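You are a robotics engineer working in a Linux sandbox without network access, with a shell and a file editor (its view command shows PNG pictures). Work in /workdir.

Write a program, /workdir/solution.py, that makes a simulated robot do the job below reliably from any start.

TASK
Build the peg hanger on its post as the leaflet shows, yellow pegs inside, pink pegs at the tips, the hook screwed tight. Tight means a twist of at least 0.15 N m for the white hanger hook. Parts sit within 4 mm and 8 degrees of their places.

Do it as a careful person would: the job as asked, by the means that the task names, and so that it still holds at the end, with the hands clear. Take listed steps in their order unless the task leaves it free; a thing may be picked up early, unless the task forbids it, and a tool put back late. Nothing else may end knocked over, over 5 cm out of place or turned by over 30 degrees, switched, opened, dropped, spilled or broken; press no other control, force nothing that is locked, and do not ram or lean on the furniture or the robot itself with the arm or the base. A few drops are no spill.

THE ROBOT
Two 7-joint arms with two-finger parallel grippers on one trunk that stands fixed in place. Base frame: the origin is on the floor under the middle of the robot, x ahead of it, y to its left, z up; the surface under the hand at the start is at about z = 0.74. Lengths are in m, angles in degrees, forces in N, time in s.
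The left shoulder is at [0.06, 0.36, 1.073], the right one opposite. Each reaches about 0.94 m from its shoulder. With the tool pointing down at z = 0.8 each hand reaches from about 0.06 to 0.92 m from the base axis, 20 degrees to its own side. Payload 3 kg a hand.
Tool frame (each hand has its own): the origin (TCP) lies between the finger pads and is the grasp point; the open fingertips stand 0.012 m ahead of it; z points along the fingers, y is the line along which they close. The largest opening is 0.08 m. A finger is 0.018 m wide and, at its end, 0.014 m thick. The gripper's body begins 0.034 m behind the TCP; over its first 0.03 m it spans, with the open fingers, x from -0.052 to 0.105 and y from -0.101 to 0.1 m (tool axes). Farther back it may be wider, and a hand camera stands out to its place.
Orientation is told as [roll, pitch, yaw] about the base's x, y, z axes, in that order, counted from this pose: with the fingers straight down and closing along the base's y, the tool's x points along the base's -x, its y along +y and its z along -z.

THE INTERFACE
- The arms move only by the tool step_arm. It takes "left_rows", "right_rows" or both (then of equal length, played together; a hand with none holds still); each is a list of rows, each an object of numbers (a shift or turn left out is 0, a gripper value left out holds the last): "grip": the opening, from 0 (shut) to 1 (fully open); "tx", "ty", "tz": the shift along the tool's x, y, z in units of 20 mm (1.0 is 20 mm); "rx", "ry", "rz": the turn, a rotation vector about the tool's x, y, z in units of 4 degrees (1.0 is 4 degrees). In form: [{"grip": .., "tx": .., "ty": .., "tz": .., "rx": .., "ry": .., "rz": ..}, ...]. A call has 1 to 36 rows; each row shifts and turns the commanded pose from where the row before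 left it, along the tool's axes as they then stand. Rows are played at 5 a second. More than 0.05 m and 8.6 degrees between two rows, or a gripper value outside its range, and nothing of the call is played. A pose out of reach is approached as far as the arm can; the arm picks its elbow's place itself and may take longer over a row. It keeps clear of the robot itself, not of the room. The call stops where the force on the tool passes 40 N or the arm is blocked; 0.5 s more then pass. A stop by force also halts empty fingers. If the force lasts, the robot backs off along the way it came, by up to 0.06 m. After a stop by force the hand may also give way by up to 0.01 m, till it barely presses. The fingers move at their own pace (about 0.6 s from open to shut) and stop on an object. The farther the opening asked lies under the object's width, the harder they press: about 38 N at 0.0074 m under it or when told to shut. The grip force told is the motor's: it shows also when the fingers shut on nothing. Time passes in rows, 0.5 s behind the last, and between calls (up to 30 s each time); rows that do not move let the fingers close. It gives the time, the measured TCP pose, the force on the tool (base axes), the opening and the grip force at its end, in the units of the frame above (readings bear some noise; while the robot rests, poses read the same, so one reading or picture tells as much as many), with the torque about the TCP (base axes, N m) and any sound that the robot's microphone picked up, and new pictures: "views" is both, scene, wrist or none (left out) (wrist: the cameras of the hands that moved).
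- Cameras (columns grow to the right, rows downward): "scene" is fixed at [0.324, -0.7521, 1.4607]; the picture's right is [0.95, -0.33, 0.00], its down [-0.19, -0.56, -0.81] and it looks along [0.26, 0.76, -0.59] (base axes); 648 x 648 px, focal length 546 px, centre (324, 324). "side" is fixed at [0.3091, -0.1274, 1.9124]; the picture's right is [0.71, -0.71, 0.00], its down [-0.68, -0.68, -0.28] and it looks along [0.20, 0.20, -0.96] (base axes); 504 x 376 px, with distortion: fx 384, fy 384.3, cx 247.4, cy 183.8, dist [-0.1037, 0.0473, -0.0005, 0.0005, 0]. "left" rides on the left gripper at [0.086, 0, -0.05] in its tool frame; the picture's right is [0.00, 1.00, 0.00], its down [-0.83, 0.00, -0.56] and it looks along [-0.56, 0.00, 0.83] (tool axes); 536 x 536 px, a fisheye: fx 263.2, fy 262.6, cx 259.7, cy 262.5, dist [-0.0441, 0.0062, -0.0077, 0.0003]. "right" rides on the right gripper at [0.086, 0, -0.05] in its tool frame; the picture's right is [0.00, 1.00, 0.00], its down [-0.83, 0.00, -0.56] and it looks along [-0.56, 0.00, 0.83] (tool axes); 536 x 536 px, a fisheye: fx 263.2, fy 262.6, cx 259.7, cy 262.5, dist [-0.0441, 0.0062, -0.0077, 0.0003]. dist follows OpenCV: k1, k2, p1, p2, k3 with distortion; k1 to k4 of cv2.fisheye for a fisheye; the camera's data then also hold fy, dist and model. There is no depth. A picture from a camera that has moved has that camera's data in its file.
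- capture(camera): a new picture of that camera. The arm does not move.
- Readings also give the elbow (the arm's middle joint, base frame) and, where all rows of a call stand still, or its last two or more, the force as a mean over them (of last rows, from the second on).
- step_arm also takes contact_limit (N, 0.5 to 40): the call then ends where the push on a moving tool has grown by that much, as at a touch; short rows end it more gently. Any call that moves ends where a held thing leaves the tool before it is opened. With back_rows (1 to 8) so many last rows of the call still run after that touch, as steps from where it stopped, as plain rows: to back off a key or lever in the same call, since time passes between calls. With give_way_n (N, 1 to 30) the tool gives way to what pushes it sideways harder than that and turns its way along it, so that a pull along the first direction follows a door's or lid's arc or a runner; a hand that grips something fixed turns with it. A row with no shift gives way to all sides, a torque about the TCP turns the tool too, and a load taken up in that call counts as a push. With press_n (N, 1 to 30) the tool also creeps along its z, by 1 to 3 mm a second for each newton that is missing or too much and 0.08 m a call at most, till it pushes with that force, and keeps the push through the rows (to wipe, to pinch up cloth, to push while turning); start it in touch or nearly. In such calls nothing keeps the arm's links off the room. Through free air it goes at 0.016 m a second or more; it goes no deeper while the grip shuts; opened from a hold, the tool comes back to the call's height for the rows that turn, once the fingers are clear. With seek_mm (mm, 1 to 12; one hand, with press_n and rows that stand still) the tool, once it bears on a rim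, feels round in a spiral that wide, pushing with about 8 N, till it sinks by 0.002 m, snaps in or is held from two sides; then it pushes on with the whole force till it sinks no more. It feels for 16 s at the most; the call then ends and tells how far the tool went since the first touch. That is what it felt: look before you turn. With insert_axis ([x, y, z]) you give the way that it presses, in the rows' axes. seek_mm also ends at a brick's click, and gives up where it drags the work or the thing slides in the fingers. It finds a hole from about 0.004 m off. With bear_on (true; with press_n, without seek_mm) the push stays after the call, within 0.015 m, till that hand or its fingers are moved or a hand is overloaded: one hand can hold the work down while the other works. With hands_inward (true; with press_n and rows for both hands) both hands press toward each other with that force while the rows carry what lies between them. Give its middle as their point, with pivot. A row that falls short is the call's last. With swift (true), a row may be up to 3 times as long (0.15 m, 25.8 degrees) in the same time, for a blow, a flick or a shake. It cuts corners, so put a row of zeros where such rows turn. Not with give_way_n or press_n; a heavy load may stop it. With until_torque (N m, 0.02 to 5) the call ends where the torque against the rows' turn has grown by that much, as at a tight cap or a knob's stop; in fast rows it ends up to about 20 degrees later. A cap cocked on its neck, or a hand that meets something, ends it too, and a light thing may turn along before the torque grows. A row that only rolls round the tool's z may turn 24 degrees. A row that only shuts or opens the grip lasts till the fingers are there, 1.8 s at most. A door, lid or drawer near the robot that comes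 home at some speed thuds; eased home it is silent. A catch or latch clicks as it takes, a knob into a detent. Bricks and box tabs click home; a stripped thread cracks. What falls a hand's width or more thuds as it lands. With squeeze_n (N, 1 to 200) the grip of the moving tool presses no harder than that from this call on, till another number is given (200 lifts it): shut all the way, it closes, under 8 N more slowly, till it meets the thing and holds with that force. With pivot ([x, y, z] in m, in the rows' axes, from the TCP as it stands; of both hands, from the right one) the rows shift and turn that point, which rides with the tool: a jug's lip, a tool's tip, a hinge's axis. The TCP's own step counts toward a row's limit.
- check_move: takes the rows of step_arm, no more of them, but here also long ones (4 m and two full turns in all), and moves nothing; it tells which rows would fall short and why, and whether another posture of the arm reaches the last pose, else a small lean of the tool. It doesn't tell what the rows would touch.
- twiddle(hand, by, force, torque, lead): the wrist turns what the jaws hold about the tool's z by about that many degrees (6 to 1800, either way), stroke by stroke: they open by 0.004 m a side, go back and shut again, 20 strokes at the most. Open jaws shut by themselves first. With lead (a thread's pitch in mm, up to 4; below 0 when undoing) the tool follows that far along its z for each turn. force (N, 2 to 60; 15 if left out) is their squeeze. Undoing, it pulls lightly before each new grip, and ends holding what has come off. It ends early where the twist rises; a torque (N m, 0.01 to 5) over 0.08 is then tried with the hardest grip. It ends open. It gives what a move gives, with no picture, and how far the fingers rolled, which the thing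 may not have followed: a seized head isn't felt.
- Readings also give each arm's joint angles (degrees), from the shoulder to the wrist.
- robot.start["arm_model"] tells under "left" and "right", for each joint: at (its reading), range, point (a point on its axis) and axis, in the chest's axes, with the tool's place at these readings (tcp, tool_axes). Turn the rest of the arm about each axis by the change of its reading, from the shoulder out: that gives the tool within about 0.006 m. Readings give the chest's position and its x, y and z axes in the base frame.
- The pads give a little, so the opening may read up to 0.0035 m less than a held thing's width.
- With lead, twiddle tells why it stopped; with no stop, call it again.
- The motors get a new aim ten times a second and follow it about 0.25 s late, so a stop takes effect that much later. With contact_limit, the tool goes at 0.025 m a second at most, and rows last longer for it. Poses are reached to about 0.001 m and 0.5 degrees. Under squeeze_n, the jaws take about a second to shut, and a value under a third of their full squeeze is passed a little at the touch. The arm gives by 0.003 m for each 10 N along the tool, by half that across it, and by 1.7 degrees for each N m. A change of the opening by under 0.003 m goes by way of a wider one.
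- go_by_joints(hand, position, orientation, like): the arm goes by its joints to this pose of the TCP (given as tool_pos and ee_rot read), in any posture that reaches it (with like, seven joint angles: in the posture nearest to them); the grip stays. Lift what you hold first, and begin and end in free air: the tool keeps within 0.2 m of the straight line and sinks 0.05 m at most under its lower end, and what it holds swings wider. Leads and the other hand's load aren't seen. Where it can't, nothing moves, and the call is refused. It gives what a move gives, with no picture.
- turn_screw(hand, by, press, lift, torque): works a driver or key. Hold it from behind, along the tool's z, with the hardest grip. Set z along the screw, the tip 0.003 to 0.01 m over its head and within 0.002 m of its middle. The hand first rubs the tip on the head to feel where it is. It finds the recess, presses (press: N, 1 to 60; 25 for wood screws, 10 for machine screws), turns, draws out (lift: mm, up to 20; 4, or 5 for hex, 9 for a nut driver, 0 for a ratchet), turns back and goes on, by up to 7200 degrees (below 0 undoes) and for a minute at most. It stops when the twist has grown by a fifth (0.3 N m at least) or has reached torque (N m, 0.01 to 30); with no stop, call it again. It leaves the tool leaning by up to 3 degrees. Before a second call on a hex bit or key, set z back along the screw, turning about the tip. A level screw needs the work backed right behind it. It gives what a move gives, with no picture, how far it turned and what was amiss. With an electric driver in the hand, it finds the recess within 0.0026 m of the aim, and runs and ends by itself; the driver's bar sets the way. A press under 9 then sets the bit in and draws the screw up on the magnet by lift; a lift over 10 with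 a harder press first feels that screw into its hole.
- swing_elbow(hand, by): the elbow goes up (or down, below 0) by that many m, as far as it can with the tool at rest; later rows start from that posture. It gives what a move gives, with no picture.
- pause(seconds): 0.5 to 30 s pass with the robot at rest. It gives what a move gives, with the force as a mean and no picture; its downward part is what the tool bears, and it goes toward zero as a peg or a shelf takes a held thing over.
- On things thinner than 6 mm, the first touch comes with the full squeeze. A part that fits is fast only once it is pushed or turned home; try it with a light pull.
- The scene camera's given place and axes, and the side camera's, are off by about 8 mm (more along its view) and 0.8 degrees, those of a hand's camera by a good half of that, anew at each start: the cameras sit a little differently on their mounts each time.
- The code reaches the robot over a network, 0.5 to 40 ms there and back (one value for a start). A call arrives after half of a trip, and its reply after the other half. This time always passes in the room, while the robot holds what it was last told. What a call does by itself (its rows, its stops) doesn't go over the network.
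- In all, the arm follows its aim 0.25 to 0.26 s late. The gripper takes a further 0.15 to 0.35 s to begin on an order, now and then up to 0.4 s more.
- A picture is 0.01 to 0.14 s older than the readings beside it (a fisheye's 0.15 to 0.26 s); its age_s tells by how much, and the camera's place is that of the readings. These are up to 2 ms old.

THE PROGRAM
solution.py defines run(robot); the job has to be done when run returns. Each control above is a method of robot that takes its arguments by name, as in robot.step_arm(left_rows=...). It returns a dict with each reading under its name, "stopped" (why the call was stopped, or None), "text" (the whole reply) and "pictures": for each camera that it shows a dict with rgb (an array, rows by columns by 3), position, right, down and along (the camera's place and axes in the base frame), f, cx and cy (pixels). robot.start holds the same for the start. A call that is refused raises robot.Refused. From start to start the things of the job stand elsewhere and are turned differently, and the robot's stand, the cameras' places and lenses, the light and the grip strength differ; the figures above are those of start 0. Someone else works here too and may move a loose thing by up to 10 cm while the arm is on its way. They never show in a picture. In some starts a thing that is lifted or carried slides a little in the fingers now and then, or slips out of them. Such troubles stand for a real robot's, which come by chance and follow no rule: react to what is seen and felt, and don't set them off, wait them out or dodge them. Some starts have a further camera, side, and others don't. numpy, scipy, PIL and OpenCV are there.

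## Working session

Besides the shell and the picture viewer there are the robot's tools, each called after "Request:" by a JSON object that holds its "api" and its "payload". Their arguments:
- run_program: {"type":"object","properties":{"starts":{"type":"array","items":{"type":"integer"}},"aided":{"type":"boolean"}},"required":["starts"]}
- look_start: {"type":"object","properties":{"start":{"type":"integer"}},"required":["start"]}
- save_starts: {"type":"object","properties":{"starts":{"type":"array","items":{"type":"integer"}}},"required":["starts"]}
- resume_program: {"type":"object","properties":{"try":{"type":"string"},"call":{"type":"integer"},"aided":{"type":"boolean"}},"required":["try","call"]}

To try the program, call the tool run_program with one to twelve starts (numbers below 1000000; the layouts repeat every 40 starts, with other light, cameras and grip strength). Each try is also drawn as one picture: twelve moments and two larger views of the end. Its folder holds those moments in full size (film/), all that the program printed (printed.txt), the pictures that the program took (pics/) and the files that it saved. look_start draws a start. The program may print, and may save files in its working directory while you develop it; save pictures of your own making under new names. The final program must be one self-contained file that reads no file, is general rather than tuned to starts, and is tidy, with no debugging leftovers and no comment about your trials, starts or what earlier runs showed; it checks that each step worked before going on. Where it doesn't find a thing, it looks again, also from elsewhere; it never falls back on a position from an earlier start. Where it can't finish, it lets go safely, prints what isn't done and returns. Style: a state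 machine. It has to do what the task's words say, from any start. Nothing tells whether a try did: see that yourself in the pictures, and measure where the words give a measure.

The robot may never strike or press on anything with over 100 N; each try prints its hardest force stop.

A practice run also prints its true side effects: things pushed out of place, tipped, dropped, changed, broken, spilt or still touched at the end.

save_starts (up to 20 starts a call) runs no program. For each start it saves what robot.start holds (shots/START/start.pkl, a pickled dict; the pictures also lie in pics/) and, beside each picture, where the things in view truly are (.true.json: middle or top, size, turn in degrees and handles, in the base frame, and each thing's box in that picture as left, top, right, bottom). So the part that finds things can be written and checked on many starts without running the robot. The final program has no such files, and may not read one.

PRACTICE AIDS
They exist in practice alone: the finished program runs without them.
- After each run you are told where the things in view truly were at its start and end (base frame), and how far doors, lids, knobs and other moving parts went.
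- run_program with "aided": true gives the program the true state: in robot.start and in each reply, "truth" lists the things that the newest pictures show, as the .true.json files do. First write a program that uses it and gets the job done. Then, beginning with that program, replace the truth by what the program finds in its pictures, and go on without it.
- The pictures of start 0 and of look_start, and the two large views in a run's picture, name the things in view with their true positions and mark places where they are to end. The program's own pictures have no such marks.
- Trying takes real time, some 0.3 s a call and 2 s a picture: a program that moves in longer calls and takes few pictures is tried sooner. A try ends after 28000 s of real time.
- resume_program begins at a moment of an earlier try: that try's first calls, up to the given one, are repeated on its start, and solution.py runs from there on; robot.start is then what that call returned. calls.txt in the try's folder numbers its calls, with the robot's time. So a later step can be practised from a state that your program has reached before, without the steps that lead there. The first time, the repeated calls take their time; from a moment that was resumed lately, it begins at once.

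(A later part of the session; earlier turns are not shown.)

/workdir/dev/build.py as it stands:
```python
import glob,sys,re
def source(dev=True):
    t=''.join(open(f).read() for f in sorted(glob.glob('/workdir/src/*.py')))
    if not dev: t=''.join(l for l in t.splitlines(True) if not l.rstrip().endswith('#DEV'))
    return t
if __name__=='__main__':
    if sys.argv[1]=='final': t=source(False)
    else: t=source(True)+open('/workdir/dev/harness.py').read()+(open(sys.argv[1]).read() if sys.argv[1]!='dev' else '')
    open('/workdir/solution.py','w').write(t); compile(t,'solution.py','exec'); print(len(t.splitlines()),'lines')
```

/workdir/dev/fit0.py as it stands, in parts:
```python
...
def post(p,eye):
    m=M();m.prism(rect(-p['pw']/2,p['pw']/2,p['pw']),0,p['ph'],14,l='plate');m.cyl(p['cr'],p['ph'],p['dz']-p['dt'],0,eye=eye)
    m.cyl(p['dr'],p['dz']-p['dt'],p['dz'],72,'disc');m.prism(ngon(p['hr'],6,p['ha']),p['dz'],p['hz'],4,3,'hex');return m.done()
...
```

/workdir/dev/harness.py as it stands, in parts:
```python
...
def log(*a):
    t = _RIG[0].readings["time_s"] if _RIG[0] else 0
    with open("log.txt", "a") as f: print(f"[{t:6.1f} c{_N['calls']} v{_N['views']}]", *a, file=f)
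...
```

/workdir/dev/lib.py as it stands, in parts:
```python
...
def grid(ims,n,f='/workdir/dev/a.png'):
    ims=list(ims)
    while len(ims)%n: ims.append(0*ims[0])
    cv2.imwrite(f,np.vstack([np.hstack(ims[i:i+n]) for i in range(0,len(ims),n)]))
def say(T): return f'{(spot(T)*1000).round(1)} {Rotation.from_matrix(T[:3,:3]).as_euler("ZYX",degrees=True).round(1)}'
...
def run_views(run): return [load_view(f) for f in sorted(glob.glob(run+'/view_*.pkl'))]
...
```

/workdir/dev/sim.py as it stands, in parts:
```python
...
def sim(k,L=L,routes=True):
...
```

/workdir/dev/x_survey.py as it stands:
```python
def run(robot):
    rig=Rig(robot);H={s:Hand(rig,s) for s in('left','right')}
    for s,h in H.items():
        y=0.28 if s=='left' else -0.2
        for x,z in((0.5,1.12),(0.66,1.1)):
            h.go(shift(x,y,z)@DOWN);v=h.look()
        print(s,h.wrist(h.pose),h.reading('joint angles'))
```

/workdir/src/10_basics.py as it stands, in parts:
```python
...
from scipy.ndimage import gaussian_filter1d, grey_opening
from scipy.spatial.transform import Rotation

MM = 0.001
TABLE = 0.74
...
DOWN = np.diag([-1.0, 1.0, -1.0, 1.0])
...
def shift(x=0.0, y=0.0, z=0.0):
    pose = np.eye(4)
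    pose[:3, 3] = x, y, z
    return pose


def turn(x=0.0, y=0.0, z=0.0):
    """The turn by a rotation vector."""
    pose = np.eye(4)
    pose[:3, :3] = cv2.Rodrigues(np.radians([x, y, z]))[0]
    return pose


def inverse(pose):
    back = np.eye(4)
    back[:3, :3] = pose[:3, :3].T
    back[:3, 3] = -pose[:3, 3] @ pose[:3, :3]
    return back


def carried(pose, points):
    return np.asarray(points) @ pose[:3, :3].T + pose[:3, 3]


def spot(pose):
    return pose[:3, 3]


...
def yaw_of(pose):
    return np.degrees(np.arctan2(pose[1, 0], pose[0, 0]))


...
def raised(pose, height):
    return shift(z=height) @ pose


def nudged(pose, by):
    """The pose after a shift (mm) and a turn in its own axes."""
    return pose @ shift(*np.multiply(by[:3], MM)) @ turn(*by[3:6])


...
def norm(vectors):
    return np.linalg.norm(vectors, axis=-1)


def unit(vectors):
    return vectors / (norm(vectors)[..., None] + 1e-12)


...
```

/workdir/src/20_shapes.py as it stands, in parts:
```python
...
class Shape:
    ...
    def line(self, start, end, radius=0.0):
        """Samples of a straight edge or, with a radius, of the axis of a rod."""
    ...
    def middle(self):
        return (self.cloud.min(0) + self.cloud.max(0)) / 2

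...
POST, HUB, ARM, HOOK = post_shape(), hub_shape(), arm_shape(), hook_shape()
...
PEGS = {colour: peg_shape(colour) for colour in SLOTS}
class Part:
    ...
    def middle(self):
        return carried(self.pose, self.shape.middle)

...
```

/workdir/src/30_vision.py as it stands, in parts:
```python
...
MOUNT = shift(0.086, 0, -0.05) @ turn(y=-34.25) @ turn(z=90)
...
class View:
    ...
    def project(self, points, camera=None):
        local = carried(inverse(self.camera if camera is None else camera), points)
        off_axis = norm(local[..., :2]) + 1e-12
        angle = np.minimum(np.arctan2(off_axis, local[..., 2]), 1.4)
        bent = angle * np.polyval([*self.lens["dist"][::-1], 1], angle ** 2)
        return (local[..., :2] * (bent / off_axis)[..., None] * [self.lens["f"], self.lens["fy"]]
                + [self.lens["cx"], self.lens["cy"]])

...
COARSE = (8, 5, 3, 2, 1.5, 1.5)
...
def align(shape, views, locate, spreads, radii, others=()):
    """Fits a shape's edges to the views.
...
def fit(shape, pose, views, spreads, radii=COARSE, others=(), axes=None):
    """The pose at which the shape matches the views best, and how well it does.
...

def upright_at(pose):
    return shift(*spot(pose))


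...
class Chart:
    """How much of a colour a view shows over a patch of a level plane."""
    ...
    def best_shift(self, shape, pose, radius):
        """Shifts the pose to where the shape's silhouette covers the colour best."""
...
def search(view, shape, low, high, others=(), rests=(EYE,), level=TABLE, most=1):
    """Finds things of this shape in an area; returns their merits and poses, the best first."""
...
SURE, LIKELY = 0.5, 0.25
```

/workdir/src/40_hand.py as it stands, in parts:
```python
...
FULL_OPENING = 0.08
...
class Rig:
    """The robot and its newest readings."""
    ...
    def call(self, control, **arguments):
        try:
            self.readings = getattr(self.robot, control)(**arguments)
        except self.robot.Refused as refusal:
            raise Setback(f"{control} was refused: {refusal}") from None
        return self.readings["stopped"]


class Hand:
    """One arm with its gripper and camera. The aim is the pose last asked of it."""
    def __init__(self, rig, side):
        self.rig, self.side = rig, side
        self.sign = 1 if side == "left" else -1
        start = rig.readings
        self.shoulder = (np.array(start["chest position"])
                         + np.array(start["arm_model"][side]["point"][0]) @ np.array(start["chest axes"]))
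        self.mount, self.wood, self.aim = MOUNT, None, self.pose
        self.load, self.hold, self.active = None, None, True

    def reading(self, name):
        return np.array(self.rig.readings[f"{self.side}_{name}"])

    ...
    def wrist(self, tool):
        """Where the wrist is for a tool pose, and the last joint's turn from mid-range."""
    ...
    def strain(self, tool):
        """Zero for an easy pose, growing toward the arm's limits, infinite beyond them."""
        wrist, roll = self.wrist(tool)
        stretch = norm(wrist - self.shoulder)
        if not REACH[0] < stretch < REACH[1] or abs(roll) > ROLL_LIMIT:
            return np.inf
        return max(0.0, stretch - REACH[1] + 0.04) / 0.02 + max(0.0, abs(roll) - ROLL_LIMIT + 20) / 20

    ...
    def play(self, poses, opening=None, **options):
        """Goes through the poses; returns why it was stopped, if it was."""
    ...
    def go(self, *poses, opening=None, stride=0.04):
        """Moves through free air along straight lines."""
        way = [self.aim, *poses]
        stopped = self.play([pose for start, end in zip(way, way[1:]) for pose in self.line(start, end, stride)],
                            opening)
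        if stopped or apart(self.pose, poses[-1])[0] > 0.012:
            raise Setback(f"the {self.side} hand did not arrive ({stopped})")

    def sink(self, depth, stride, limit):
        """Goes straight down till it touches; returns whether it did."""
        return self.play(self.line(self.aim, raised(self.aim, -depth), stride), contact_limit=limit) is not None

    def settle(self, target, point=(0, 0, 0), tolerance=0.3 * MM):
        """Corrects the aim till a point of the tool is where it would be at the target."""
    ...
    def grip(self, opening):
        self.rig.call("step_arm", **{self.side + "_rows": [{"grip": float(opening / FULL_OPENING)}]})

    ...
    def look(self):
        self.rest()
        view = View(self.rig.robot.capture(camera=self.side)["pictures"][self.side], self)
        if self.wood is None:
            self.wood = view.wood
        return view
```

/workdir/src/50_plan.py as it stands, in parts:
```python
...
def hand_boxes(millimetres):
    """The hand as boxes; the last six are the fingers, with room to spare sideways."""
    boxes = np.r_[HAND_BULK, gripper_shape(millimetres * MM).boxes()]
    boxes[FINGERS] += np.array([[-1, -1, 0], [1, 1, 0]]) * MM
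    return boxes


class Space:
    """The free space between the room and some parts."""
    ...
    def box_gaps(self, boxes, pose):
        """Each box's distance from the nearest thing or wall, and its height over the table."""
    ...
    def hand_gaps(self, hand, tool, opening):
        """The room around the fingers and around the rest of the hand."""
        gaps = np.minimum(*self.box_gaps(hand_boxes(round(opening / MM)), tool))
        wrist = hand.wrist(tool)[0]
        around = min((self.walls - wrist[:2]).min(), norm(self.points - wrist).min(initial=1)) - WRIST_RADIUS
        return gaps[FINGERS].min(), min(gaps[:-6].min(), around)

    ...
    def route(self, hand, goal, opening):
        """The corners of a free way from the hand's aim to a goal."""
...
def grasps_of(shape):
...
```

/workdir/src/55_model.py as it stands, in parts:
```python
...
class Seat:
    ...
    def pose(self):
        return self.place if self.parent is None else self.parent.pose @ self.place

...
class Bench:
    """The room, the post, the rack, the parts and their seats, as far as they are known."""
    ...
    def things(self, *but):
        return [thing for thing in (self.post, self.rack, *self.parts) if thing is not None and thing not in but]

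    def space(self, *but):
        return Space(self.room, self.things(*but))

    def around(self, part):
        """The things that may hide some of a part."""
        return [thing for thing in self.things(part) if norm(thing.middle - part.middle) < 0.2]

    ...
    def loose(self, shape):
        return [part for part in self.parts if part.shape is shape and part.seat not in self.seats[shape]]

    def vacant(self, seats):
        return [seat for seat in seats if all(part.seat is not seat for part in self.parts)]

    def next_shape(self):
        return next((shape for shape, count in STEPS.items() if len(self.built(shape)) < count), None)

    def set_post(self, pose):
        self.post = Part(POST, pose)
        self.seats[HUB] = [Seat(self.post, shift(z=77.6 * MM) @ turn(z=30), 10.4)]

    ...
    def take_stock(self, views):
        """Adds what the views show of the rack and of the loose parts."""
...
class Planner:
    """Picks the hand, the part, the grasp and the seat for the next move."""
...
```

```bash
cd /workdir/dev; cat > why.py <<'E'
from sim import *
import sim as S
def blockers(b,but,hand,tool,op):
    out=[]
    for name,sp in [(t.shape.name,Space(types.SimpleNamespace(walls=np.array([9,9.]),points=np.zeros((0,3))),[t])) for t in b.things(but)]+[('room',Space(b.room,[]))]:
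        worst=None
        for hgt in (0,.02,.05,.08):
            T=raised(tool,hgt);g,low=sp.box_gaps(hand_boxes(round(op/MM)),T);f,bd=sp.hand_gaps(hand,T,op)
            if f<.0005 or bd<.003:
                worst=f'{name}@{int(hgt*1e3)}:box{np.flatnonzero(g<np.r_[[.003]*7,[.0005]*6]).tolist()}';break
        if worst: out.append(worst)
    return out
def why(b,hands,part,pose,n=8):
    rows=[]
    for h in hands:
        for g in grasps_of(part.shape):
            T=pose@g.tool
            if max(h.strain(raised(T,z)) for z in(0,.08))<np.inf:
                bl=blockers(b,part,h,T,g.width+SPARE_OPENING);rows.append((len(bl),g.cost,h.side,(spot(g.tool)*1e3).round().tolist(),round(yaw_of(g.tool@DOWN)),(T[:3,2]).round(2).tolist(),bl))
    print('  ',part.shape.name,say(pose),len(rows))
    for r in sorted(rows,key=lambda r:r[:2])[:n]: print('     ',*r[2:])
if __name__=='__main__':
  for k in map(int,sys.argv[1:]):
    keep={};mk=S.make
    def make2(k,L): keep['x']=mk(k,L);return keep['x']
    S.make=make2;S.sim(k,routes=False);S.make=mk;b,hands=keep['x'];sh=b.next_shape()
    if sh is None: continue
    print('  post',say(b.post.pose),b.room.walls)
    p=b.loose(sh)[0];why(b,hands,p,p.pose,6)
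    if sh in PEGS.values():
        for s in b.vacant(b.seats[sh]): why(b,hands,p,s.pose,6)
E
export OMP_NUM_THREADS=1; python why.py 4 5 10 13 14 19
```

```text
4 Lh La/30(7) RELAY:La/20w(6) La La La La La Rh/40(7) Ly Ly/10 Ry Ry Ry STUCK yellow peg[array([ 649., -277.,  779.])] 8s
  post [710. 100. 740.] [0. 0. 0.] [1.082 0.604]
   yellow peg [ 649.4 -277.2  803. ] [73.  0.  0.] 24
      right [0.0, 0.0, 13.0] 0 [0.0, 0.0, -1.0] []
      right [0.0, 0.0, 13.0] 90 [0.0, 0.0, -1.0] []
      right [0.0, 0.0, 13.0] -90 [0.0, 0.0, -1.0] []
      right [0.0, 0.0, 15.0] 0 [-0.05, -0.17, -0.98] []
      right [0.0, 0.0, 15.0] 0 [0.05, 0.17, -0.98] []
      right [0.0, 0.0, 15.0] 90 [0.17, -0.05, -0.98] []
   yellow peg [793.2  52.  845.4] [-30.   0.   0.] 16
      left [0.0, 0.0, 15.0] 0 [0.15, -0.09, -0.98] ['hook@0:box[2, 3]']
      left [0.0, 0.0, 15.0] 180 [0.15, -0.09, -0.98] ['hook@0:box[1]']
      left [0.0, 0.0, 15.0] 90 [0.09, 0.15, -0.98] ['hook@0:box[0, 6]']
      left [0.0, 0.0, 15.0] -90 [0.09, 0.15, -0.98] ['hook@0:box[0, 6]']
      left [0.0, 0.0, 16.0] 180 [0.3, -0.17, -0.94] ['hook@0:box[1]']
      left [0.0, 0.0, 16.0] 90 [0.17, 0.3, -0.94] ['hook@0:box[0, 6]']
5 STUCK hub[array([ 943., -271.,  765.])] 0s
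  post [660.  50. 740.] [0. 0. 0.] [1.034 0.526]
   hub [ 943. -271.  740.] [91.  0.  0.] 2
      right [0.0, 0.0, 52.0] 100 [0.63, 0.12, -0.77] ['hook@0:box[]']
      right [0.0, 0.0, 52.0] -80 [0.63, 0.12, -0.77] ['hook@0:box[]']
10 Lh La La La La La STUCK arm[array([906., 354., 750.])] 1s
  post [660.  50. 740.] [0. 0. 0.] [1.032 0.53 ]
   arm [960.5 366.1 740. ] [-167.1    0.     0. ] 28
      left [95.0, 0.0, 15.0] 180 [0.17, 0.04, -0.98] ['room@0:box[0, 6]']
      left [112.0, 0.0, 15.0] 180 [0.17, 0.04, -0.98] ['room@0:box[0, 6]']
      left [70.0, 0.0, 16.0] 180 [0.33, 0.08, -0.94] ['room@0:box[0, 6]']
      left [95.0, 0.0, 15.0] 0 [0.17, 0.04, -0.98] ['room@0:box[0, 6]']
      left [112.0, 0.0, 15.0] 0 [0.17, 0.04, -0.98] ['room@0:box[0, 6]']
      left [70.0, 0.0, 16.0] 0 [0.33, 0.08, -0.94] ['room@0:box[0, 6]']
13 Lh RELAY:La/20w(6) La La La Ra/10(5) La(4) STUCK arm[array([803.,  88., 750.])] 12s
  post [710. 100. 740.] [0. 0. 0.] [1.082 0.604]
   arm [817.4 141.9 740. ] [-105.    0.    0.] 14
      left [0.0, 0.0, 23.0] -90 [0.0, 0.0, -1.0] ['arm@0:box[0, 1]', 'room@0:box[2]']
      left [0.0, 0.0, 25.0] -90 [0.17, -0.04, -0.98] ['hub@0:box[0]', 'arm@0:box[0, 1]', 'room@0:box[2]']
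      left [0.0, 0.0, 26.0] -90 [0.33, -0.09, -0.94] ['post@0:box[0, 1]', 'hub@0:box[0, 1]', 'arm@0:box[0, 1]']
      left [0.0, 0.0, 23.0] 90 [0.0, 0.0, -1.0] ['post@0:box[2]', 'hub@0:box[2]', 'arm@0:box[2]', 'arm@0:box[0, 3]']
      left [0.0, 0.0, 25.0] 90 [0.17, -0.04, -0.98] ['post@0:box[2]', 'hub@0:box[0, 2]', 'arm@0:box[2]', 'arm@0:box[0, 3]']
      left [0.0, 0.0, 26.0] 90 [0.33, -0.09, -0.94] ['post@0:box[0, 2]', 'hub@0:box[0, 2]', 'arm@0:box[3]', 'arm@0:box[0, 1]']
14 Rh La La Ra La La STUCK arm[array([ 657., -111.,  750.])] 8s
  post [660.  50. 740.] [0. 0. 0.] [1.034 0.542]
   arm [651.2 -55.5 740. ] [-84.   0.   0.] 124
      right [112.0, 0.0, 16.0] 180 [-0.04, 0.34, -0.94] ['rack@0:box[6]']
      right [112.0, 0.0, 16.0] 0 [-0.04, 0.34, -0.94] ['rack@0:box[6]']
      right [112.0, 0.0, 17.0] 0 [-0.05, 0.5, -0.87] ['rack@0:box[6]']
      right [95.0, 0.0, 17.0] 0 [-0.07, 0.64, -0.77] ['rack@0:box[6]']
      right [112.0, 0.0, 17.0] 0 [-0.07, 0.64, -0.77] ['rack@0:box[6]']
      right [25.0, 0.0, 14.0] 180 [0.0, 0.0, -1.0] ['rack@0:box[6]', 'pink peg@0:box[0, 6]']
19 Lh Ra/40(9) Ra La La La La Rh/30w(8) Ry(5) Ry(6) RELAY:Ry Ly(7) RELAY:Ry Ly Ry STUCK yellow peg[array([ 616., -281.,  779.])] 3s
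  post [710. 100. 740.] [0. 0. 0.] [1.082 0.586]
   yellow peg [ 615.5 -281.1  803. ] [99.  0.  0.] 29
      right [0.0, 0.0, 13.0] 0 [0.0, 0.0, -1.0] []
      right [0.0, 0.0, 13.0] 180 [0.0, 0.0, -1.0] []
      right [0.0, 0.0, 13.0] 90 [0.0, 0.0, -1.0] []
      right [0.0, 0.0, 13.0] -90 [0.0, 0.0, -1.0] []
      right [0.0, 0.0, 15.0] 0 [0.03, -0.17, -0.98] []
      right [0.0, 0.0, 15.0] 0 [-0.03, 0.17, -0.98] []
   yellow peg [793.2  51.9 845.4] [-30.   0.   0.] 14
      left [0.0, 0.0, 15.0] 180 [0.15, -0.09, -0.98] []
      left [0.0, 0.0, 15.0] 0 [0.15, -0.09, -0.98] ['hook@0:box[2, 3]']
      left [0.0, 0.0, 15.0] 90 [0.09, 0.15, -0.98] ['hook@0:box[0, 6]']
      left [0.0, 0.0, 15.0] -90 [0.09, 0.15, -0.98] ['hook@0:box[0, 6]']
      left [0.0, 0.0, 16.0] 180 [0.3, -0.17, -0.94] ['hook@0:box[1]']
      left [0.0, 0.0, 16.0] 90 [0.17, 0.3, -0.94] ['hook@0:box[0, 6]']
```

```bash
cd /workdir/dev; cat > t9.py <<'E'
from lib import *
V=run_views('/workdir/runs/009_start14')
ims=[]
for v in V:
    im=cv2.resize(v.image[::-1,::-1,::-1].astype(np.uint8),None,fx=1.8,fy=1.8,interpolation=cv2.INTER_CUBIC)[:700];ims.append(im)
grid(ims,2)
E
python t9.py
```

```text
(no output)
```

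View /workdir/dev/a.png

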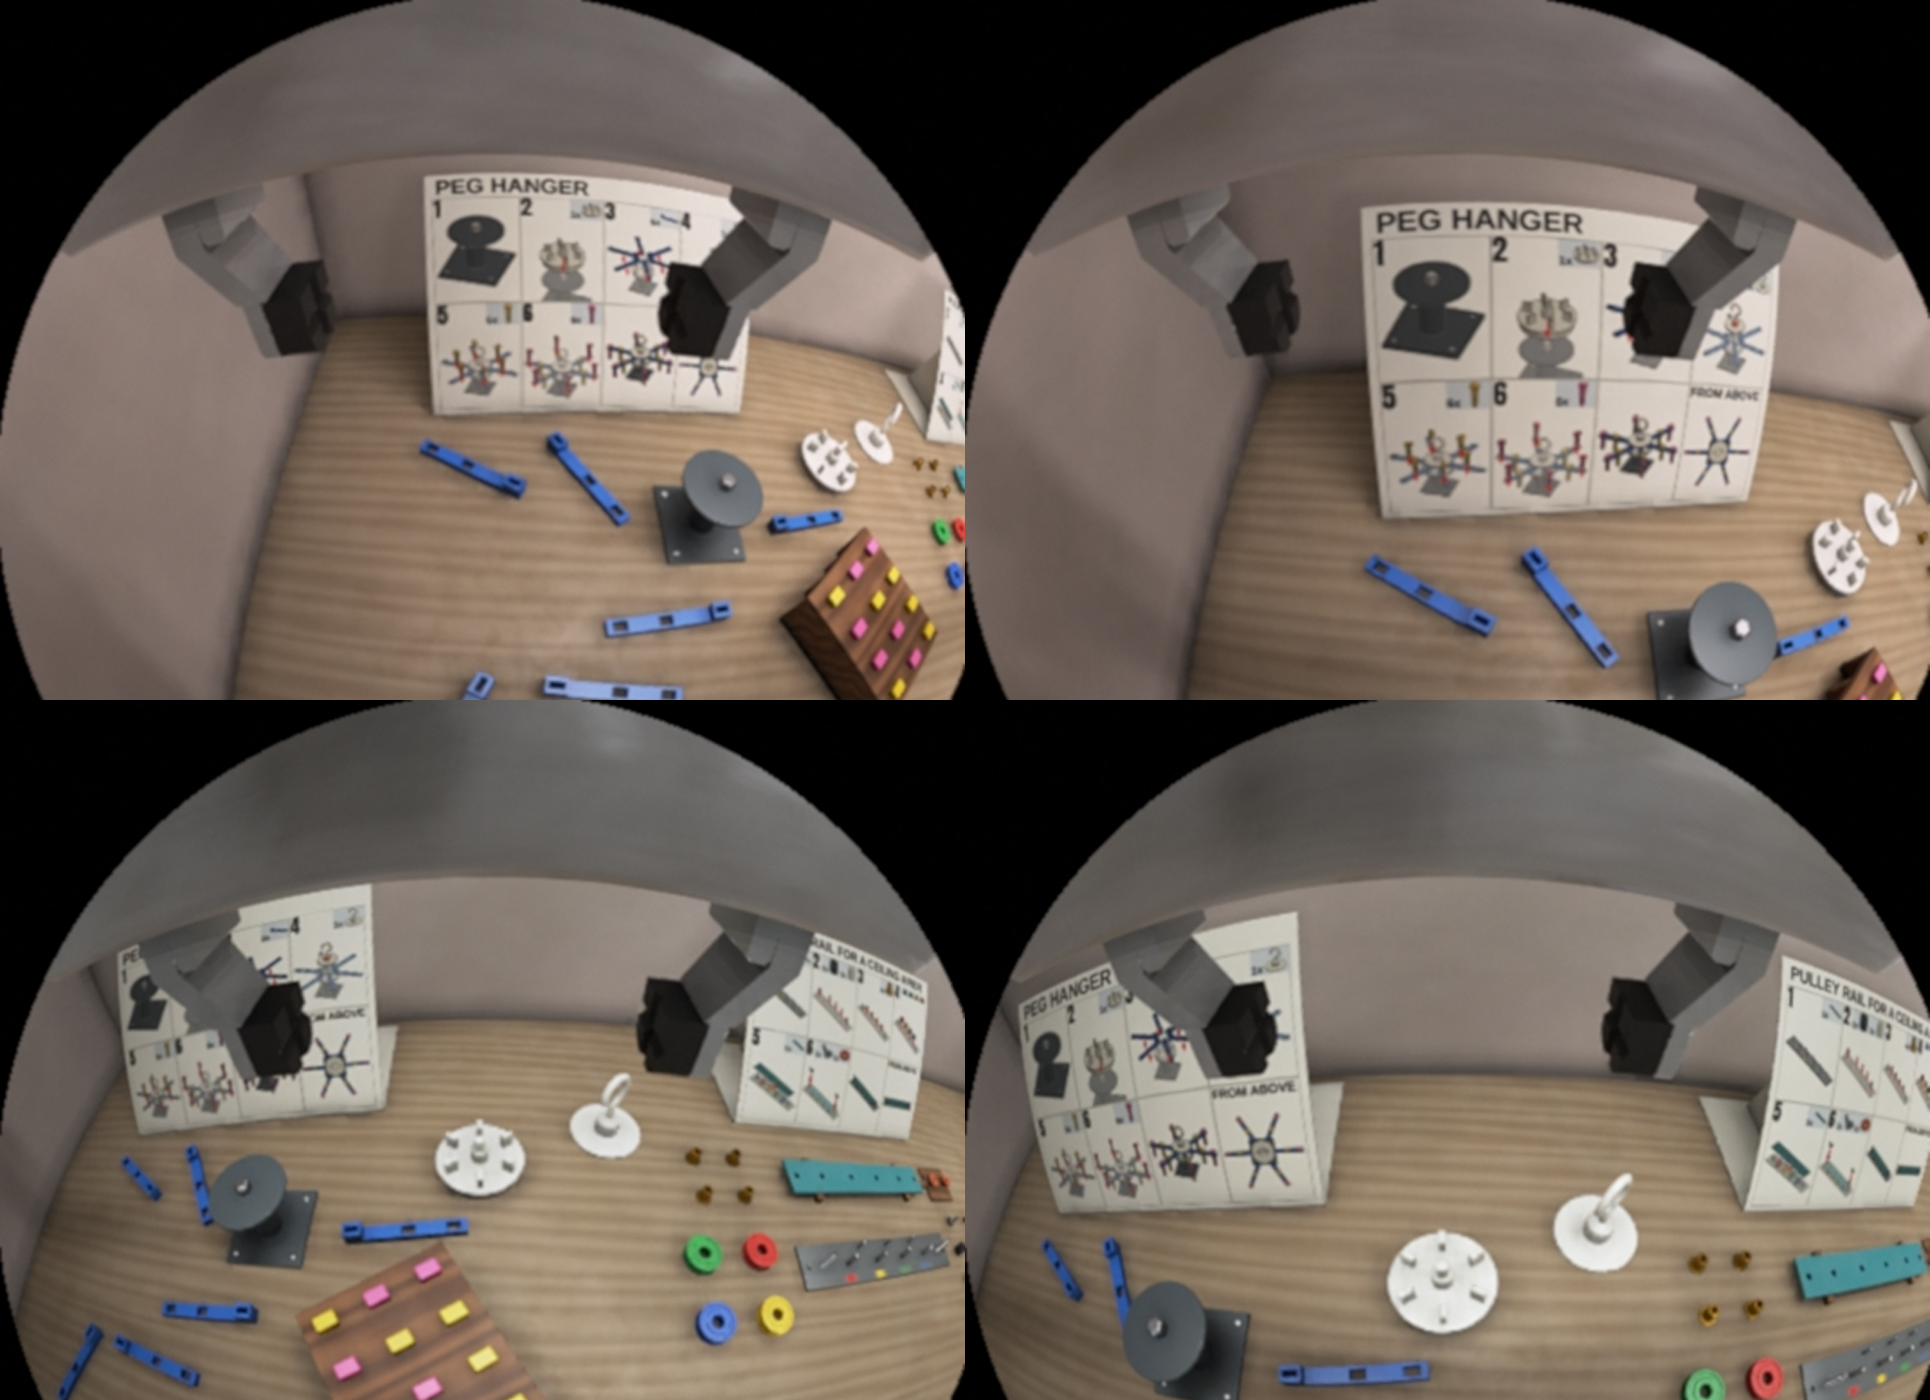

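```bash
cd /workdir/dev; cat > t9.py <<'E'
from lib import *
from scipy.optimize import least_squares
V=run_views('/workdir/runs/009_start14')
off=[(0,0),(965,0),(0,700),(965,700)]
def px(i,p): return 535-((np.array(p)-off[i]+.5)/1.8-.5)
C={'TL':{0:(424,177),1:(1361,208),2:(118,949),3:(1017,990)},'BL':{0:(433,414),1:(1384,518),2:(139,1135),3:(1060,1213)},
'BR':{0:(740,412),1:(1747,500),2:(382,1109),3:(1323,1202)},'TR':{2:(371,885),3:(1298,912)},'foot':{2:(398,1027),3:(1344,1083)},
'2BL':{2:(738,1122),3:(1748,1210),0:(927,440)},'2TL':{3:(1784,957),0:(946,291)},'2BR':{2:(908,1138),3:(1913,1205)}}
for n,o in C.items():
    r=least_squares(lambda p:np.concatenate([V[i].project(p)-px(i,q) for i,q in o.items()]),[.9,0,.85]);print(n,(r.x*1e3).round(),abs(r.fun).max().round(1))
E
python t9.py
```

```text
TL [ 963.  363. 1010.] 5.1
BL [810. 356. 753.] 1.8
BR [831. -55. 751.] 1.8
TR [1009.  -40.  990.] 0.5
foot [1032.  -42.  730.] 0.1
2BL [ 821. -533.  744.] 0.5
2TL [ 960. -523. 1002.] 0.6
2BR [ 826. -952.  736.] 0.3
```

```bash
cd /workdir; python - <<'E'
f='/workdir/src/10_basics.py';t=open(f).read()
t=t.replace("from scipy.spatial","from scipy.optimize import least_squares\nfrom scipy.spatial")
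open(f,'w').write(t)
f='/workdir/src/30_vision.py';t=open(f).read()
t=t.replace('''def upright_at(pose):
    return shift(*spot(pose))
''','''def calibrate(hand, post, views):
    """Sets how the hand's camera sits; returns the post's pose and how well all views agree."""
    sightings = []
    for view in views:
        chart = Chart(view, POST.colour, spot(post)[:2] - 0.2, spot(post)[:2] + 0.2, TABLE, ())
        pose, match = fit(POST, chart.best_shift(POST, post, 0.03)[1], [view], (5, 5, 6, 0, 0, 2))
        if match > LIKELY:
            sightings.append((view, carried(inverse(view.camera) @ pose, POST.middle)))
    if len(sightings) < 3:
        return post, 0.0
    spreads = np.array([5, 5, 5, 0.5, 0.5, 0.5, 10, 10, 1e-3, 1e-3, 1e-3, 1])

    def locate(values, view):
        return view.tool @ nudged(MOUNT, values[:6]), nudged(post, values[6:])

    def misses(values):
        places = [(carried(camera, point), carried(pose, POST.middle))
                  for view, point in sightings for camera, pose in [locate(values, view)]]
        return np.r_[np.diff(places, axis=1).ravel() / MM, values / spreads]

    rough = least_squares(misses, np.zeros(12), loss="soft_l1").x
    fine, match = align(POST, views, lambda values, view: locate(rough + values, view), spreads, COARSE[1:])
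    hand.mount = nudged(MOUNT, (rough + fine)[:6])
    log("calib", hand.side, len(sightings), rough.round(2), (rough + fine).round(2), round(match, 2))  #DEV
    return nudged(post, (rough + fine)[6:]), match
''')
open(f,'w').write(t)
E
cat > src/60_job.py <<'E'


# ---------------------------------------------------------------- the job

PARKS = {"left": shift(0.30, 0.36, 1.15) @ DOWN, "right": shift(0.30, -0.40, 1.15) @ DOWN}
LOOKOUTS = ((0.5, 0.28, 1.12, 0), (0.66, 0.28, 1.1, 0), (0.5, -0.2, 1.12, 0), (0.66, -0.2, 1.1, 0))


class Job:
    """Each state is a method that returns the next state."""

    def __init__(self, robot):
        self.rig, self.bench = Rig(robot), Bench()
        self.hands = [Hand(self.rig, side) for side in PARKS]
        self.hand, self.planner = self.hands[0], Planner(self.bench, self.hands)
        self.overview = []

    def use(self, hand):
        """Makes a hand the working one and parks the other."""
        for other in self.hands:
            if other is not hand and other.active:
                self.hand = other
                self.travel(PARKS[other.side])
            other.active = other is hand
        self.hand = hand

    def travel(self, goal, opening=None):
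        hand = self.hand
        hand.go(*self.bench.space(hand.load).route(hand, goal, opening or hand.width), opening=opening)

    def survey(self):
        for x, y, z, heading in LOOKOUTS:
            self.use(self.hands[y < 0])
            self.travel(shift(x, y, z) @ turn(z=heading) @ DOWN, FULL_OPENING)
            self.overview.append(self.hand.look())
        found = [item for view in self.overview for item in search(view, POST, (0.4, -0.3), (0.95, 0.45))]
        self.bench.set_post(max(found, key=lambda item: item[0])[1])
        return self.calibrate

    def calibrate(self):
        post = self.bench.post
        for hand in self.hands[::-1]:
            self.use(hand)
            views = []
            for heading, height, tilt in ((80, 0.96, 0), (0, 0.92, 15), (0, 0.97, -15), (-80, 0.93, 0), (-170, 0.94, 0)):
                ray = (post.middle - hand.shoulder)[:2]
                above = shift(*spot(post.pose)[:2] - 0.04 * unit(ray), height)
                tool = above @ turn(z=np.degrees(np.arctan2(ray[1], ray[0])) + hand.sign * heading) @ DOWN @ turn(y=tilt)
                while hand.strain(tool) == np.inf:
                    tool = shift(*-0.01 * unit(ray)) @ tool
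                self.travel(tool)
                views.append(hand.look())
            post.pose, match = calibrate(hand, post.pose, views)
        return None
E
cat > dev/x_a.py <<'E'

def run(robot):
    j=Job(robot);j.survey();j.calibrate();b=j.bench
    log('post',say(b.post.pose))
    b.room.walls=np.array([1.03,.52])
    b.take_stock(j.overview)
    for p in b.things(): log(p.shape.name,say(p.pose))
    # does the rack move?
    h=j.hands[1];j.use(h)
    peg=min([p for p in b.parts if p.seat],key=lambda p:norm(p.middle-b.rack.middle))
    g=min(grasps_of(peg.shape),key=lambda g:g.cost+h.strain(peg.pose@g.tool)+abs(h.wrist(peg.pose@g.tool)[1])/500)
    T=peg.pose@g.tool;j.travel(raised(T,.045),g.width+SPARE_OPENING);v=h.look()
    P,m=fit(peg.shape,peg.pose,[v],(3,3,1,0,0,3),COARSE,b.around(peg));log('peg',say(peg.pose),say(P),m)
    T=P@g.tool;h.go(raised(T,.015));h.settle(raised(T,.015));h.sink(.015,.004,5);h.settle(T);h.grip(0);log('w',h.width,h.force)
    for i in range(10):
        h.play([shift(0,-.0015)@h.aim]);log(say(h.pose),h.force)
        if norm(h.force)>14: break
    h.play([shift(0,.001)@h.aim]);h.grip(.03);h.go(raised(T,.06));h.look()
    # friction drag of an arm
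    h=j.hands[0];j.use(h)
    arm=max(b.loose(ARM),key=lambda p:b.space(p).box_gaps(np.array([[[-.1,-.1,0],[.2,.1,.1]]]),p.pose)[0][0]-abs(p.middle[1]-.3)*.01)
    T=shift(*carried(arm.pose,[.084,0,.0098+.012]))@turn(z=0)@DOWN
    j.travel(raised(T,.045),.001);v=h.look()
    P,m=fit(ARM,arm.pose,[v],(3,3,1,0,0,3),COARSE,b.around(arm));log('arm',say(arm.pose),say(P),m)
    T=shift(*carried(P,[.084,0,.0098+.012]))@DOWN
    h.go(raised(T,.006));h.settle(raised(T,.006));log(h.sink(.010,.001,3),say(h.pose),h.force)
    for d in ((-.04,0),(0,-.04)):
        h.play(h.line(h.aim,shift(*d)@h.aim,.005),press_n=4);log(say(h.pose),h.force)
    h.aim=h.pose;h.go(raised(h.aim,.05));v=h.look()
    P2,m=fit(ARM,shift(-.04,-.04)@P,[v],(8,8,1,0,0,8),COARSE,b.around(arm));log('arm',say(P2),m)
E
python dev/build.py dev/x_a.py
```

```text
1262 lines
```

Request:
{"api": "run_program", "payload": {"starts": [5,13]}}

```text
start 5: the program crashed; ended at 74 s after 46 calls; force stops 0; side effects: none; picture: runs/010_start5/film.png
truly, at the start (base frame, m): white hanger hub middle [0.943, -0.271, 0.765], turned 91.0 degrees; blue hanger arm middle [0.625, 0.216, 0.75], turned 85.0 degrees; yellow hanger peg middle [0.506, -0.1, 0.778], turned -89.0 degrees; pink hanger peg middle [0.507, -0.15, 0.778], turned -89.0 degrees; blue hanger arm middle [0.53, 0.375, 0.75], turned 75.0 degrees; yellow hanger peg middle [0.554, -0.199, 0.778], turned -89.0 degrees; pink hanger peg middle [0.552, -0.099, 0.778], turned -89.0 degrees; blue hanger arm middle [0.66, 0.408, 0.75], turned -107.0 degrees; yellow hanger peg middle [0.508, -0.2, 0.778], turned -89.0 degrees; pink hanger peg middle [0.553, -0.149, 0.778], turned -89.0 degrees; blue hanger arm middle [0.89, 0.368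, 0.75], turned 67.0 degrees; yellow hanger peg middle [0.599, -0.149, 0.778], turned -89.0 degrees; pink hanger peg middle [0.598, -0.099, 0.778], turned -89.0 degrees; blue hanger arm middle [0.362, 0.153, 0.75], turned 105.0 degrees; yellow hanger peg middle [0.6, -0.199, 0.778], turned -89.0 degrees; pink hanger peg middle [0.646, -0.198, 0.778], turned -89.0 degrees
truly, at the end (base frame, m): white hanger hub middle [0.943, -0.271, 0.765], turned 91.0 degrees; blue hanger arm middle [0.625, 0.216, 0.75], turned 85.0 degrees; yellow hanger peg middle [0.506, -0.1, 0.778], turned -89.0 degrees; pink hanger peg middle [0.507, -0.15, 0.778], turned -89.0 degrees; blue hanger arm middle [0.53, 0.375, 0.75], turned 75.0 degrees; yellow hanger peg middle [0.554, -0.199, 0.778], turned -89.0 degrees; pink hanger peg middle [0.552, -0.099, 0.778], turned -89.0 degrees; blue hanger arm middle [0.66, 0.408, 0.75], turned -107.0 degrees; yellow hanger peg middle [0.508, -0.2, 0.778], turned -89.0 degrees; pink hanger peg middle [0.553, -0.149, 0.778], turned -89.0 degrees; blue hanger arm middle [0.89, 0.368, 0.75], turned 67.0 degrees; yellow hanger peg middle [0.599, -0.149, 0.778], turned -89.0 degrees; pink hanger peg middle [0.598, -0.099, 0.778], turned -89.0 degrees; blue hanger arm middle [0.362, 0.153, 0.75], turned 105.0 degrees; yellow hanger peg middle [0.6, -0.199, 0.778], turned -89.0 degrees; pink hanger peg middle [0.646, -0.198, 0.778], turned -89.0 degrees
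Traceback (most recent call last):
  File "solution.py", line 1241, in run
    h=j.hands[1];j.use(h)
                 ~~~~~^^^
  File "solution.py", line 1174, in use
    self.travel(PARKS[other.side])
    ~~~~~~~~~~~^^^^^^^^^^^^^^^^^^^
  File "solution.py", line 1180, in travel
    hand.go(*self.bench.space(hand.load).route(hand, goal, opening or hand.width), opening=opening)
    ~~~~~~~^^^^^^^^^^^^^^^^^^^^^^^^^^^^^^^^^^^^^^^^^^^^^^^^^^^^^^^^^^^^^^^^^^^^^^^^^^^^^^^^^^^^^^^^
  File "solution.py", line 721, in go
    raise Setback(f"the {self.side} hand did not arrive ({stopped})")
<run_path>.Setback: the left hand did not arrive (stopped in row 12 (left hand): the arm was blocked (forearm on something outside); the commanded pose is now the measured one)

start 13: the program crashed; ended at 74 s after 46 calls; force stops 0; side effects: none; picture: runs/010_start13/film.png
truly, at the start (base frame, m): white hanger hub middle [0.495, 0.016, 0.765], turned 23.0 degrees; blue hanger arm middle [0.5, 0.182, 0.75], turned -96.0 degrees; yellow hanger peg middle [0.622, -0.155, 0.778], turned -100.0 degrees; pink hanger peg middle [0.613, -0.205, 0.778], turned -100.0 degrees; blue hanger arm middle [0.673, 0.287, 0.75], turned -127.0 degrees; yellow hanger peg middle [0.65, -0.262, 0.778], turned -100.0 degrees; pink hanger peg middle [0.667, -0.163, 0.778], turned -100.0 degrees; blue hanger arm middle [0.711, 0.198, 0.75], turned 7.0 degrees; yellow hanger peg middle [0.604, -0.254, 0.778], turned -100.0 degrees; pink hanger peg middle [0.658, -0.213, 0.778], turned -100.0 degrees; blue hanger arm middle [0.803, 0.088, 0.75], turned -105.0 degrees; yellow hanger peg middle [0.704, -0.221, 0.778], turned -100.0 degrees; pink hanger peg middle [0.713, -0.172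, 0.778], turned -100.0 degrees; blue hanger arm middle [0.741, 0.487, 0.75], turned 73.0 degrees; yellow hanger peg middle [0.695, -0.27, 0.778], turned -100.0 degrees; pink hanger peg middle [0.74, -0.278, 0.778], turned -100.0 degrees
truly, at the end (base frame, m): white hanger hub middle [0.495, 0.016, 0.765], turned 23.0 degrees; blue hanger arm middle [0.5, 0.182, 0.75], turned -96.0 degrees; yellow hanger peg middle [0.622, -0.155, 0.778], turned -100.0 degrees; pink hanger peg middle [0.613, -0.205, 0.778], turned -100.0 degrees; blue hanger arm middle [0.673, 0.287, 0.75], turned -127.0 degrees; yellow hanger peg middle [0.65, -0.262, 0.778], turned -100.0 degrees; pink hanger peg middle [0.667, -0.163, 0.778], turned -100.0 degrees; blue hanger arm middle [0.711, 0.198, 0.75], turned 7.0 degrees; yellow hanger peg middle [0.604, -0.254, 0.778], turned -100.0 degrees; pink hanger peg middle [0.658, -0.213, 0.778], turned -100.0 degrees; blue hanger arm middle [0.803, 0.088, 0.75], turned -105.0 degrees; yellow hanger peg middle [0.704, -0.221, 0.778], turned -100.0 degrees; pink hanger peg middle [0.713, -0.172, 0.778], turned -100.0 degrees; blue hanger arm middle [0.741, 0.487, 0.75], turned 73.0 degrees; yellow hanger peg middle [0.695, -0.27, 0.778], turned -100.0 degrees; pink hanger peg middle [0.74, -0.278, 0.778], turned -100.0 degrees
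Traceback (most recent call last):
  File "solution.py", line 1241, in run
    h=j.hands[1];j.use(h)
                 ~~~~~^^^
  File "solution.py", line 1174, in use
    self.travel(PARKS[other.side])
    ~~~~~~~~~~~^^^^^^^^^^^^^^^^^^^
  File "solution.py", line 1180, in travel
    hand.go(*self.bench.space(hand.load).route(hand, goal, opening or hand.width), opening=opening)
    ~~~~~~~^^^^^^^^^^^^^^^^^^^^^^^^^^^^^^^^^^^^^^^^^^^^^^^^^^^^^^^^^^^^^^^^^^^^^^^^^^^^^^^^^^^^^^^^
  File "solution.py", line 721, in go
    raise Setback(f"the {self.side} hand did not arrive ({stopped})")
<run_path>.Setback: the left hand did not arrive (stopped in row 16 (left hand): the arm was blocked (forearm on something outside); the commanded pose is now the measured one)
```

```bash
cd /workdir; cat runs/010_start5/log.txt | head -40; head -5 runs/010_start13/log.txt; tail -8 runs/010_start5/calls.txt | cut -c1-400; ls runs/010_start5/film
```

```text
[  35.6 c29 v9] calib right 5 [-1.6   0.94 -8.13  0.34  0.01  0.1  -1.33  4.61 -0.   -0.   -0.    0.  ] [-1.39 -1.76 -7.79 -0.35 -0.11  0.2  -0.92  4.6   0.   -0.    0.   -0.82] 0.76
[  61.9 c45 v14] calib left 5 [  5.32   0.8  -10.66   0.33   0.31   0.12  -0.32  -0.21  -0.     0.
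  -0.     0.  ] [  5.17  -0.99 -10.61  -0.12   0.39   0.11   0.09  -0.1   -0.    -0.
   0.    -0.04] 0.76
[  61.9 c45 v14] post [660.1  49.9 740. ] [ 0.2  0.  -0. ]
[  61.9 c45 v14] post [660.1  49.9 740. ] [ 0.2  0.  -0. ]
[  61.9 c45 v14] rack [ 576.8 -148.8  740. ] [1.2 0.  0. ]
[  61.9 c45 v14] yellow peg [ 508.7 -200.2  803. ] [91.2  0.   0. ]
[  61.9 c45 v14] pink peg [ 507.6 -150.2  803. ] [91.2  0.   0. ]
[  61.9 c45 v14] yellow peg [ 506.6 -100.2  803. ] [91.2  0.   0. ]
[  61.9 c45 v14] yellow peg [ 554.7 -199.2  803. ] [91.2  0.   0. ]
[  61.9 c45 v14] pink peg [ 553.7 -149.2  803. ] [91.2  0.   0. ]
[  61.9 c45 v14] pink peg [552.7 -99.2 803. ] [91.2  0.   0. ]
[  61.9 c45 v14] yellow peg [ 600.8 -198.3  803. ] [91.2  0.   0. ]
[  61.9 c45 v14] yellow peg [ 599.8 -148.3  803. ] [91.2  0.   0. ]
[  61.9 c45 v14] pink peg [598.8 -98.3 803. ] [91.2  0.   0. ]
[  61.9 c45 v14] pink peg [ 646.9 -197.3  803. ] [91.2  0.   0. ]
[  61.9 c45 v14] pink peg [ 645.9 -147.3  803. ] [91.2  0.   0. ]
[  61.9 c45 v14] yellow peg [644.9 -97.3 803. ] [91.2  0.   0. ]
[  61.9 c45 v14] hub [ 945.9 -271.3  740. ] [31.8  0.   0. ]
[  61.9 c45 v14] hook [ 718.4 -302.1  740. ] [91.5  0.   0. ]
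[  61.9 c45 v14] arm [620.4 161.5 740. ] [85.3  0.   0. ]
[  61.9 c45 v14] arm [516.1 320.7 740. ] [75.2  0.   0. ]
[  61.9 c45 v14] arm [868.6 315.8 740. ] [67.3  0.   0. ]
[  61.9 c45 v14] arm [376.3  98.7 740. ] [105.1   0.    0. ]
[  61.9 c45 v14] arm [676.9 464.7 740. ] [-107.3    0.     0. ]
[  61.9 c45 v14] arm [579.2 143.8 740. ] [139.1   0.    0. ]
[  74.0 c46 v14]   STOPPED stopped in row 12 (left hand): the arm was blocked (forearm on something outside); the commanded pose is now the measured one
[  34.2 c29 v9] calib right 5 [ 3.6   3.34  4.08  0.12  0.25  0.08  5.12  5.92 -0.   -0.    0.    0.  ] [ 2.85  0.73  4.62 -0.56  0.48  0.03  5.42  6.42 -0.   -0.    0.    0.43] 0.72
[  60.7 c45 v14] calib left 5 [-6.72  1.79  1.2   0.34 -0.14 -0.06 -0.32  0.05  0.   -0.   -0.    0.  ] [-5.94  1.15  1.87  0.18 -0.33 -0.23  0.    0.05 -0.    0.    0.    0.24] 0.79
[  60.7 c45 v14] post [710.1  99.7 740. ] [ 0.1  0.  -0. ]
[  60.7 c45 v14] post [710.1  99.7 740. ] [ 0.1  0.  -0. ]
[  60.7 c45 v14] rack [ 680.8 -217.5  740. ] [169.8   0.    0. ]
39 54.1 s capture
40 56.9 s step_arm
41 57.9 s pause
42 57.9 s capture
43 60.9 s step_arm
44 61.9 s pause
45 61.9 s capture
46 74.0 s step_arm
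00_0s.png
01_6s.png
02_12s.png
03_20s.png
04_25s.png
05_31s.png
06_42s.png
07_51s.png
08_57s.png
09_62s.png
10_74s.png
11_74s.png
```

View /workdir/runs/010_start5/film.png

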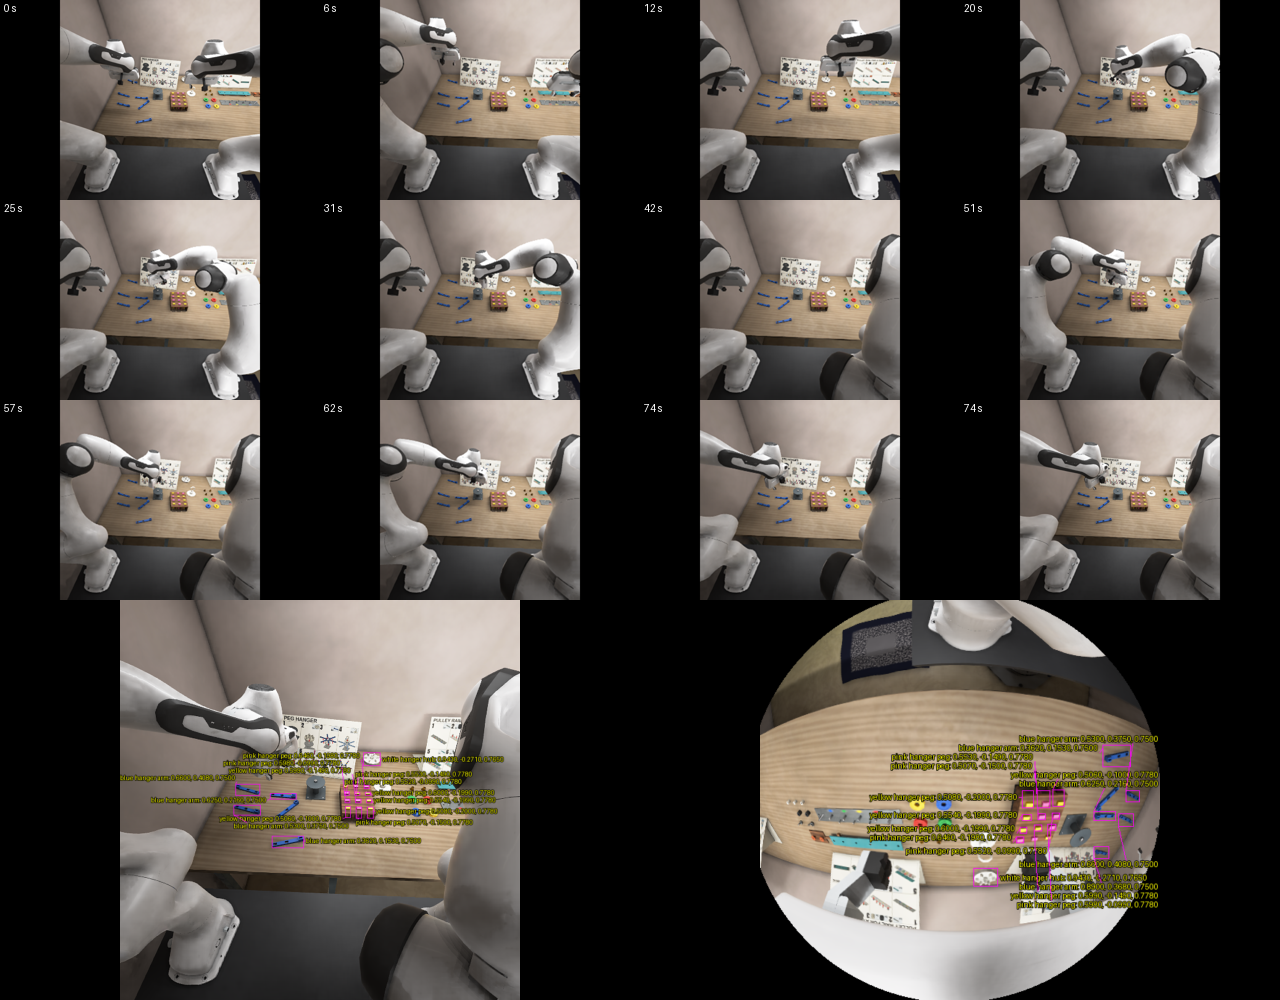

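```bash
cd /workdir; cat > dev/x_b.py <<'E'

def run(robot):
    rig=Rig(robot);h=Hand(rig,'right');l=Hand(rig,'left');l.go(PARKS['left'])
    def st(tag):
        e=h.reading('elbow');w,r=h.wrist(h.pose);a=unit(w-h.shoulder);d=e-h.shoulder;d-=a*(d@a);up=unit(np.array([0,0,1.])-a*a[2]);left=np.cross(up,a)
        log(tag,(spot(h.pose)*1e3).round(),'roll',round(r),'swivel',round(np.degrees(np.arctan2(d@left,d@up))),'elbow',(e*1e3).round(),h.reading('joint angles'))
    def at(x,y,z,roll):
        return shift(x,y,z)@turn(z=np.degrees(np.arctan2(y+.36,x-.06))+roll+45)@DOWN
    st('start')
    for r in (0,30,60,90,120,145,120,90,60,30,0,-30,-60,-90,-120,-145,-120,-90,-60,-30,0):
        h.go(at(.62,-.1,1.0,r));st('roll')
    for r in (120,-120):
        h.go(at(.62,-.1,1.0,r));st('jump')
        h.play([h.aim]*10);st('still')
        for x in (.55,.48,.41,.48,.62): h.go(at(x,-.1,1.0,r));st('x')
        rig.call('swing_elbow',hand='right',by=.3);st('swing');log(rig.readings['text'][:300].replace('\n',' | '));h.aim=h.pose
        h.play([h.aim]*10);st('still')
        for x in (.61,.55,.48,.41,.48,.62): h.go(at(x,-.1,1.0,r));st('x')
        h.go(at(.62,-.1,1.0,0));st('back')
    log(robot.start['arm_model']['right'])
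E
python dev/build.py dev/x_b.py
```

```text
1252 lines
```

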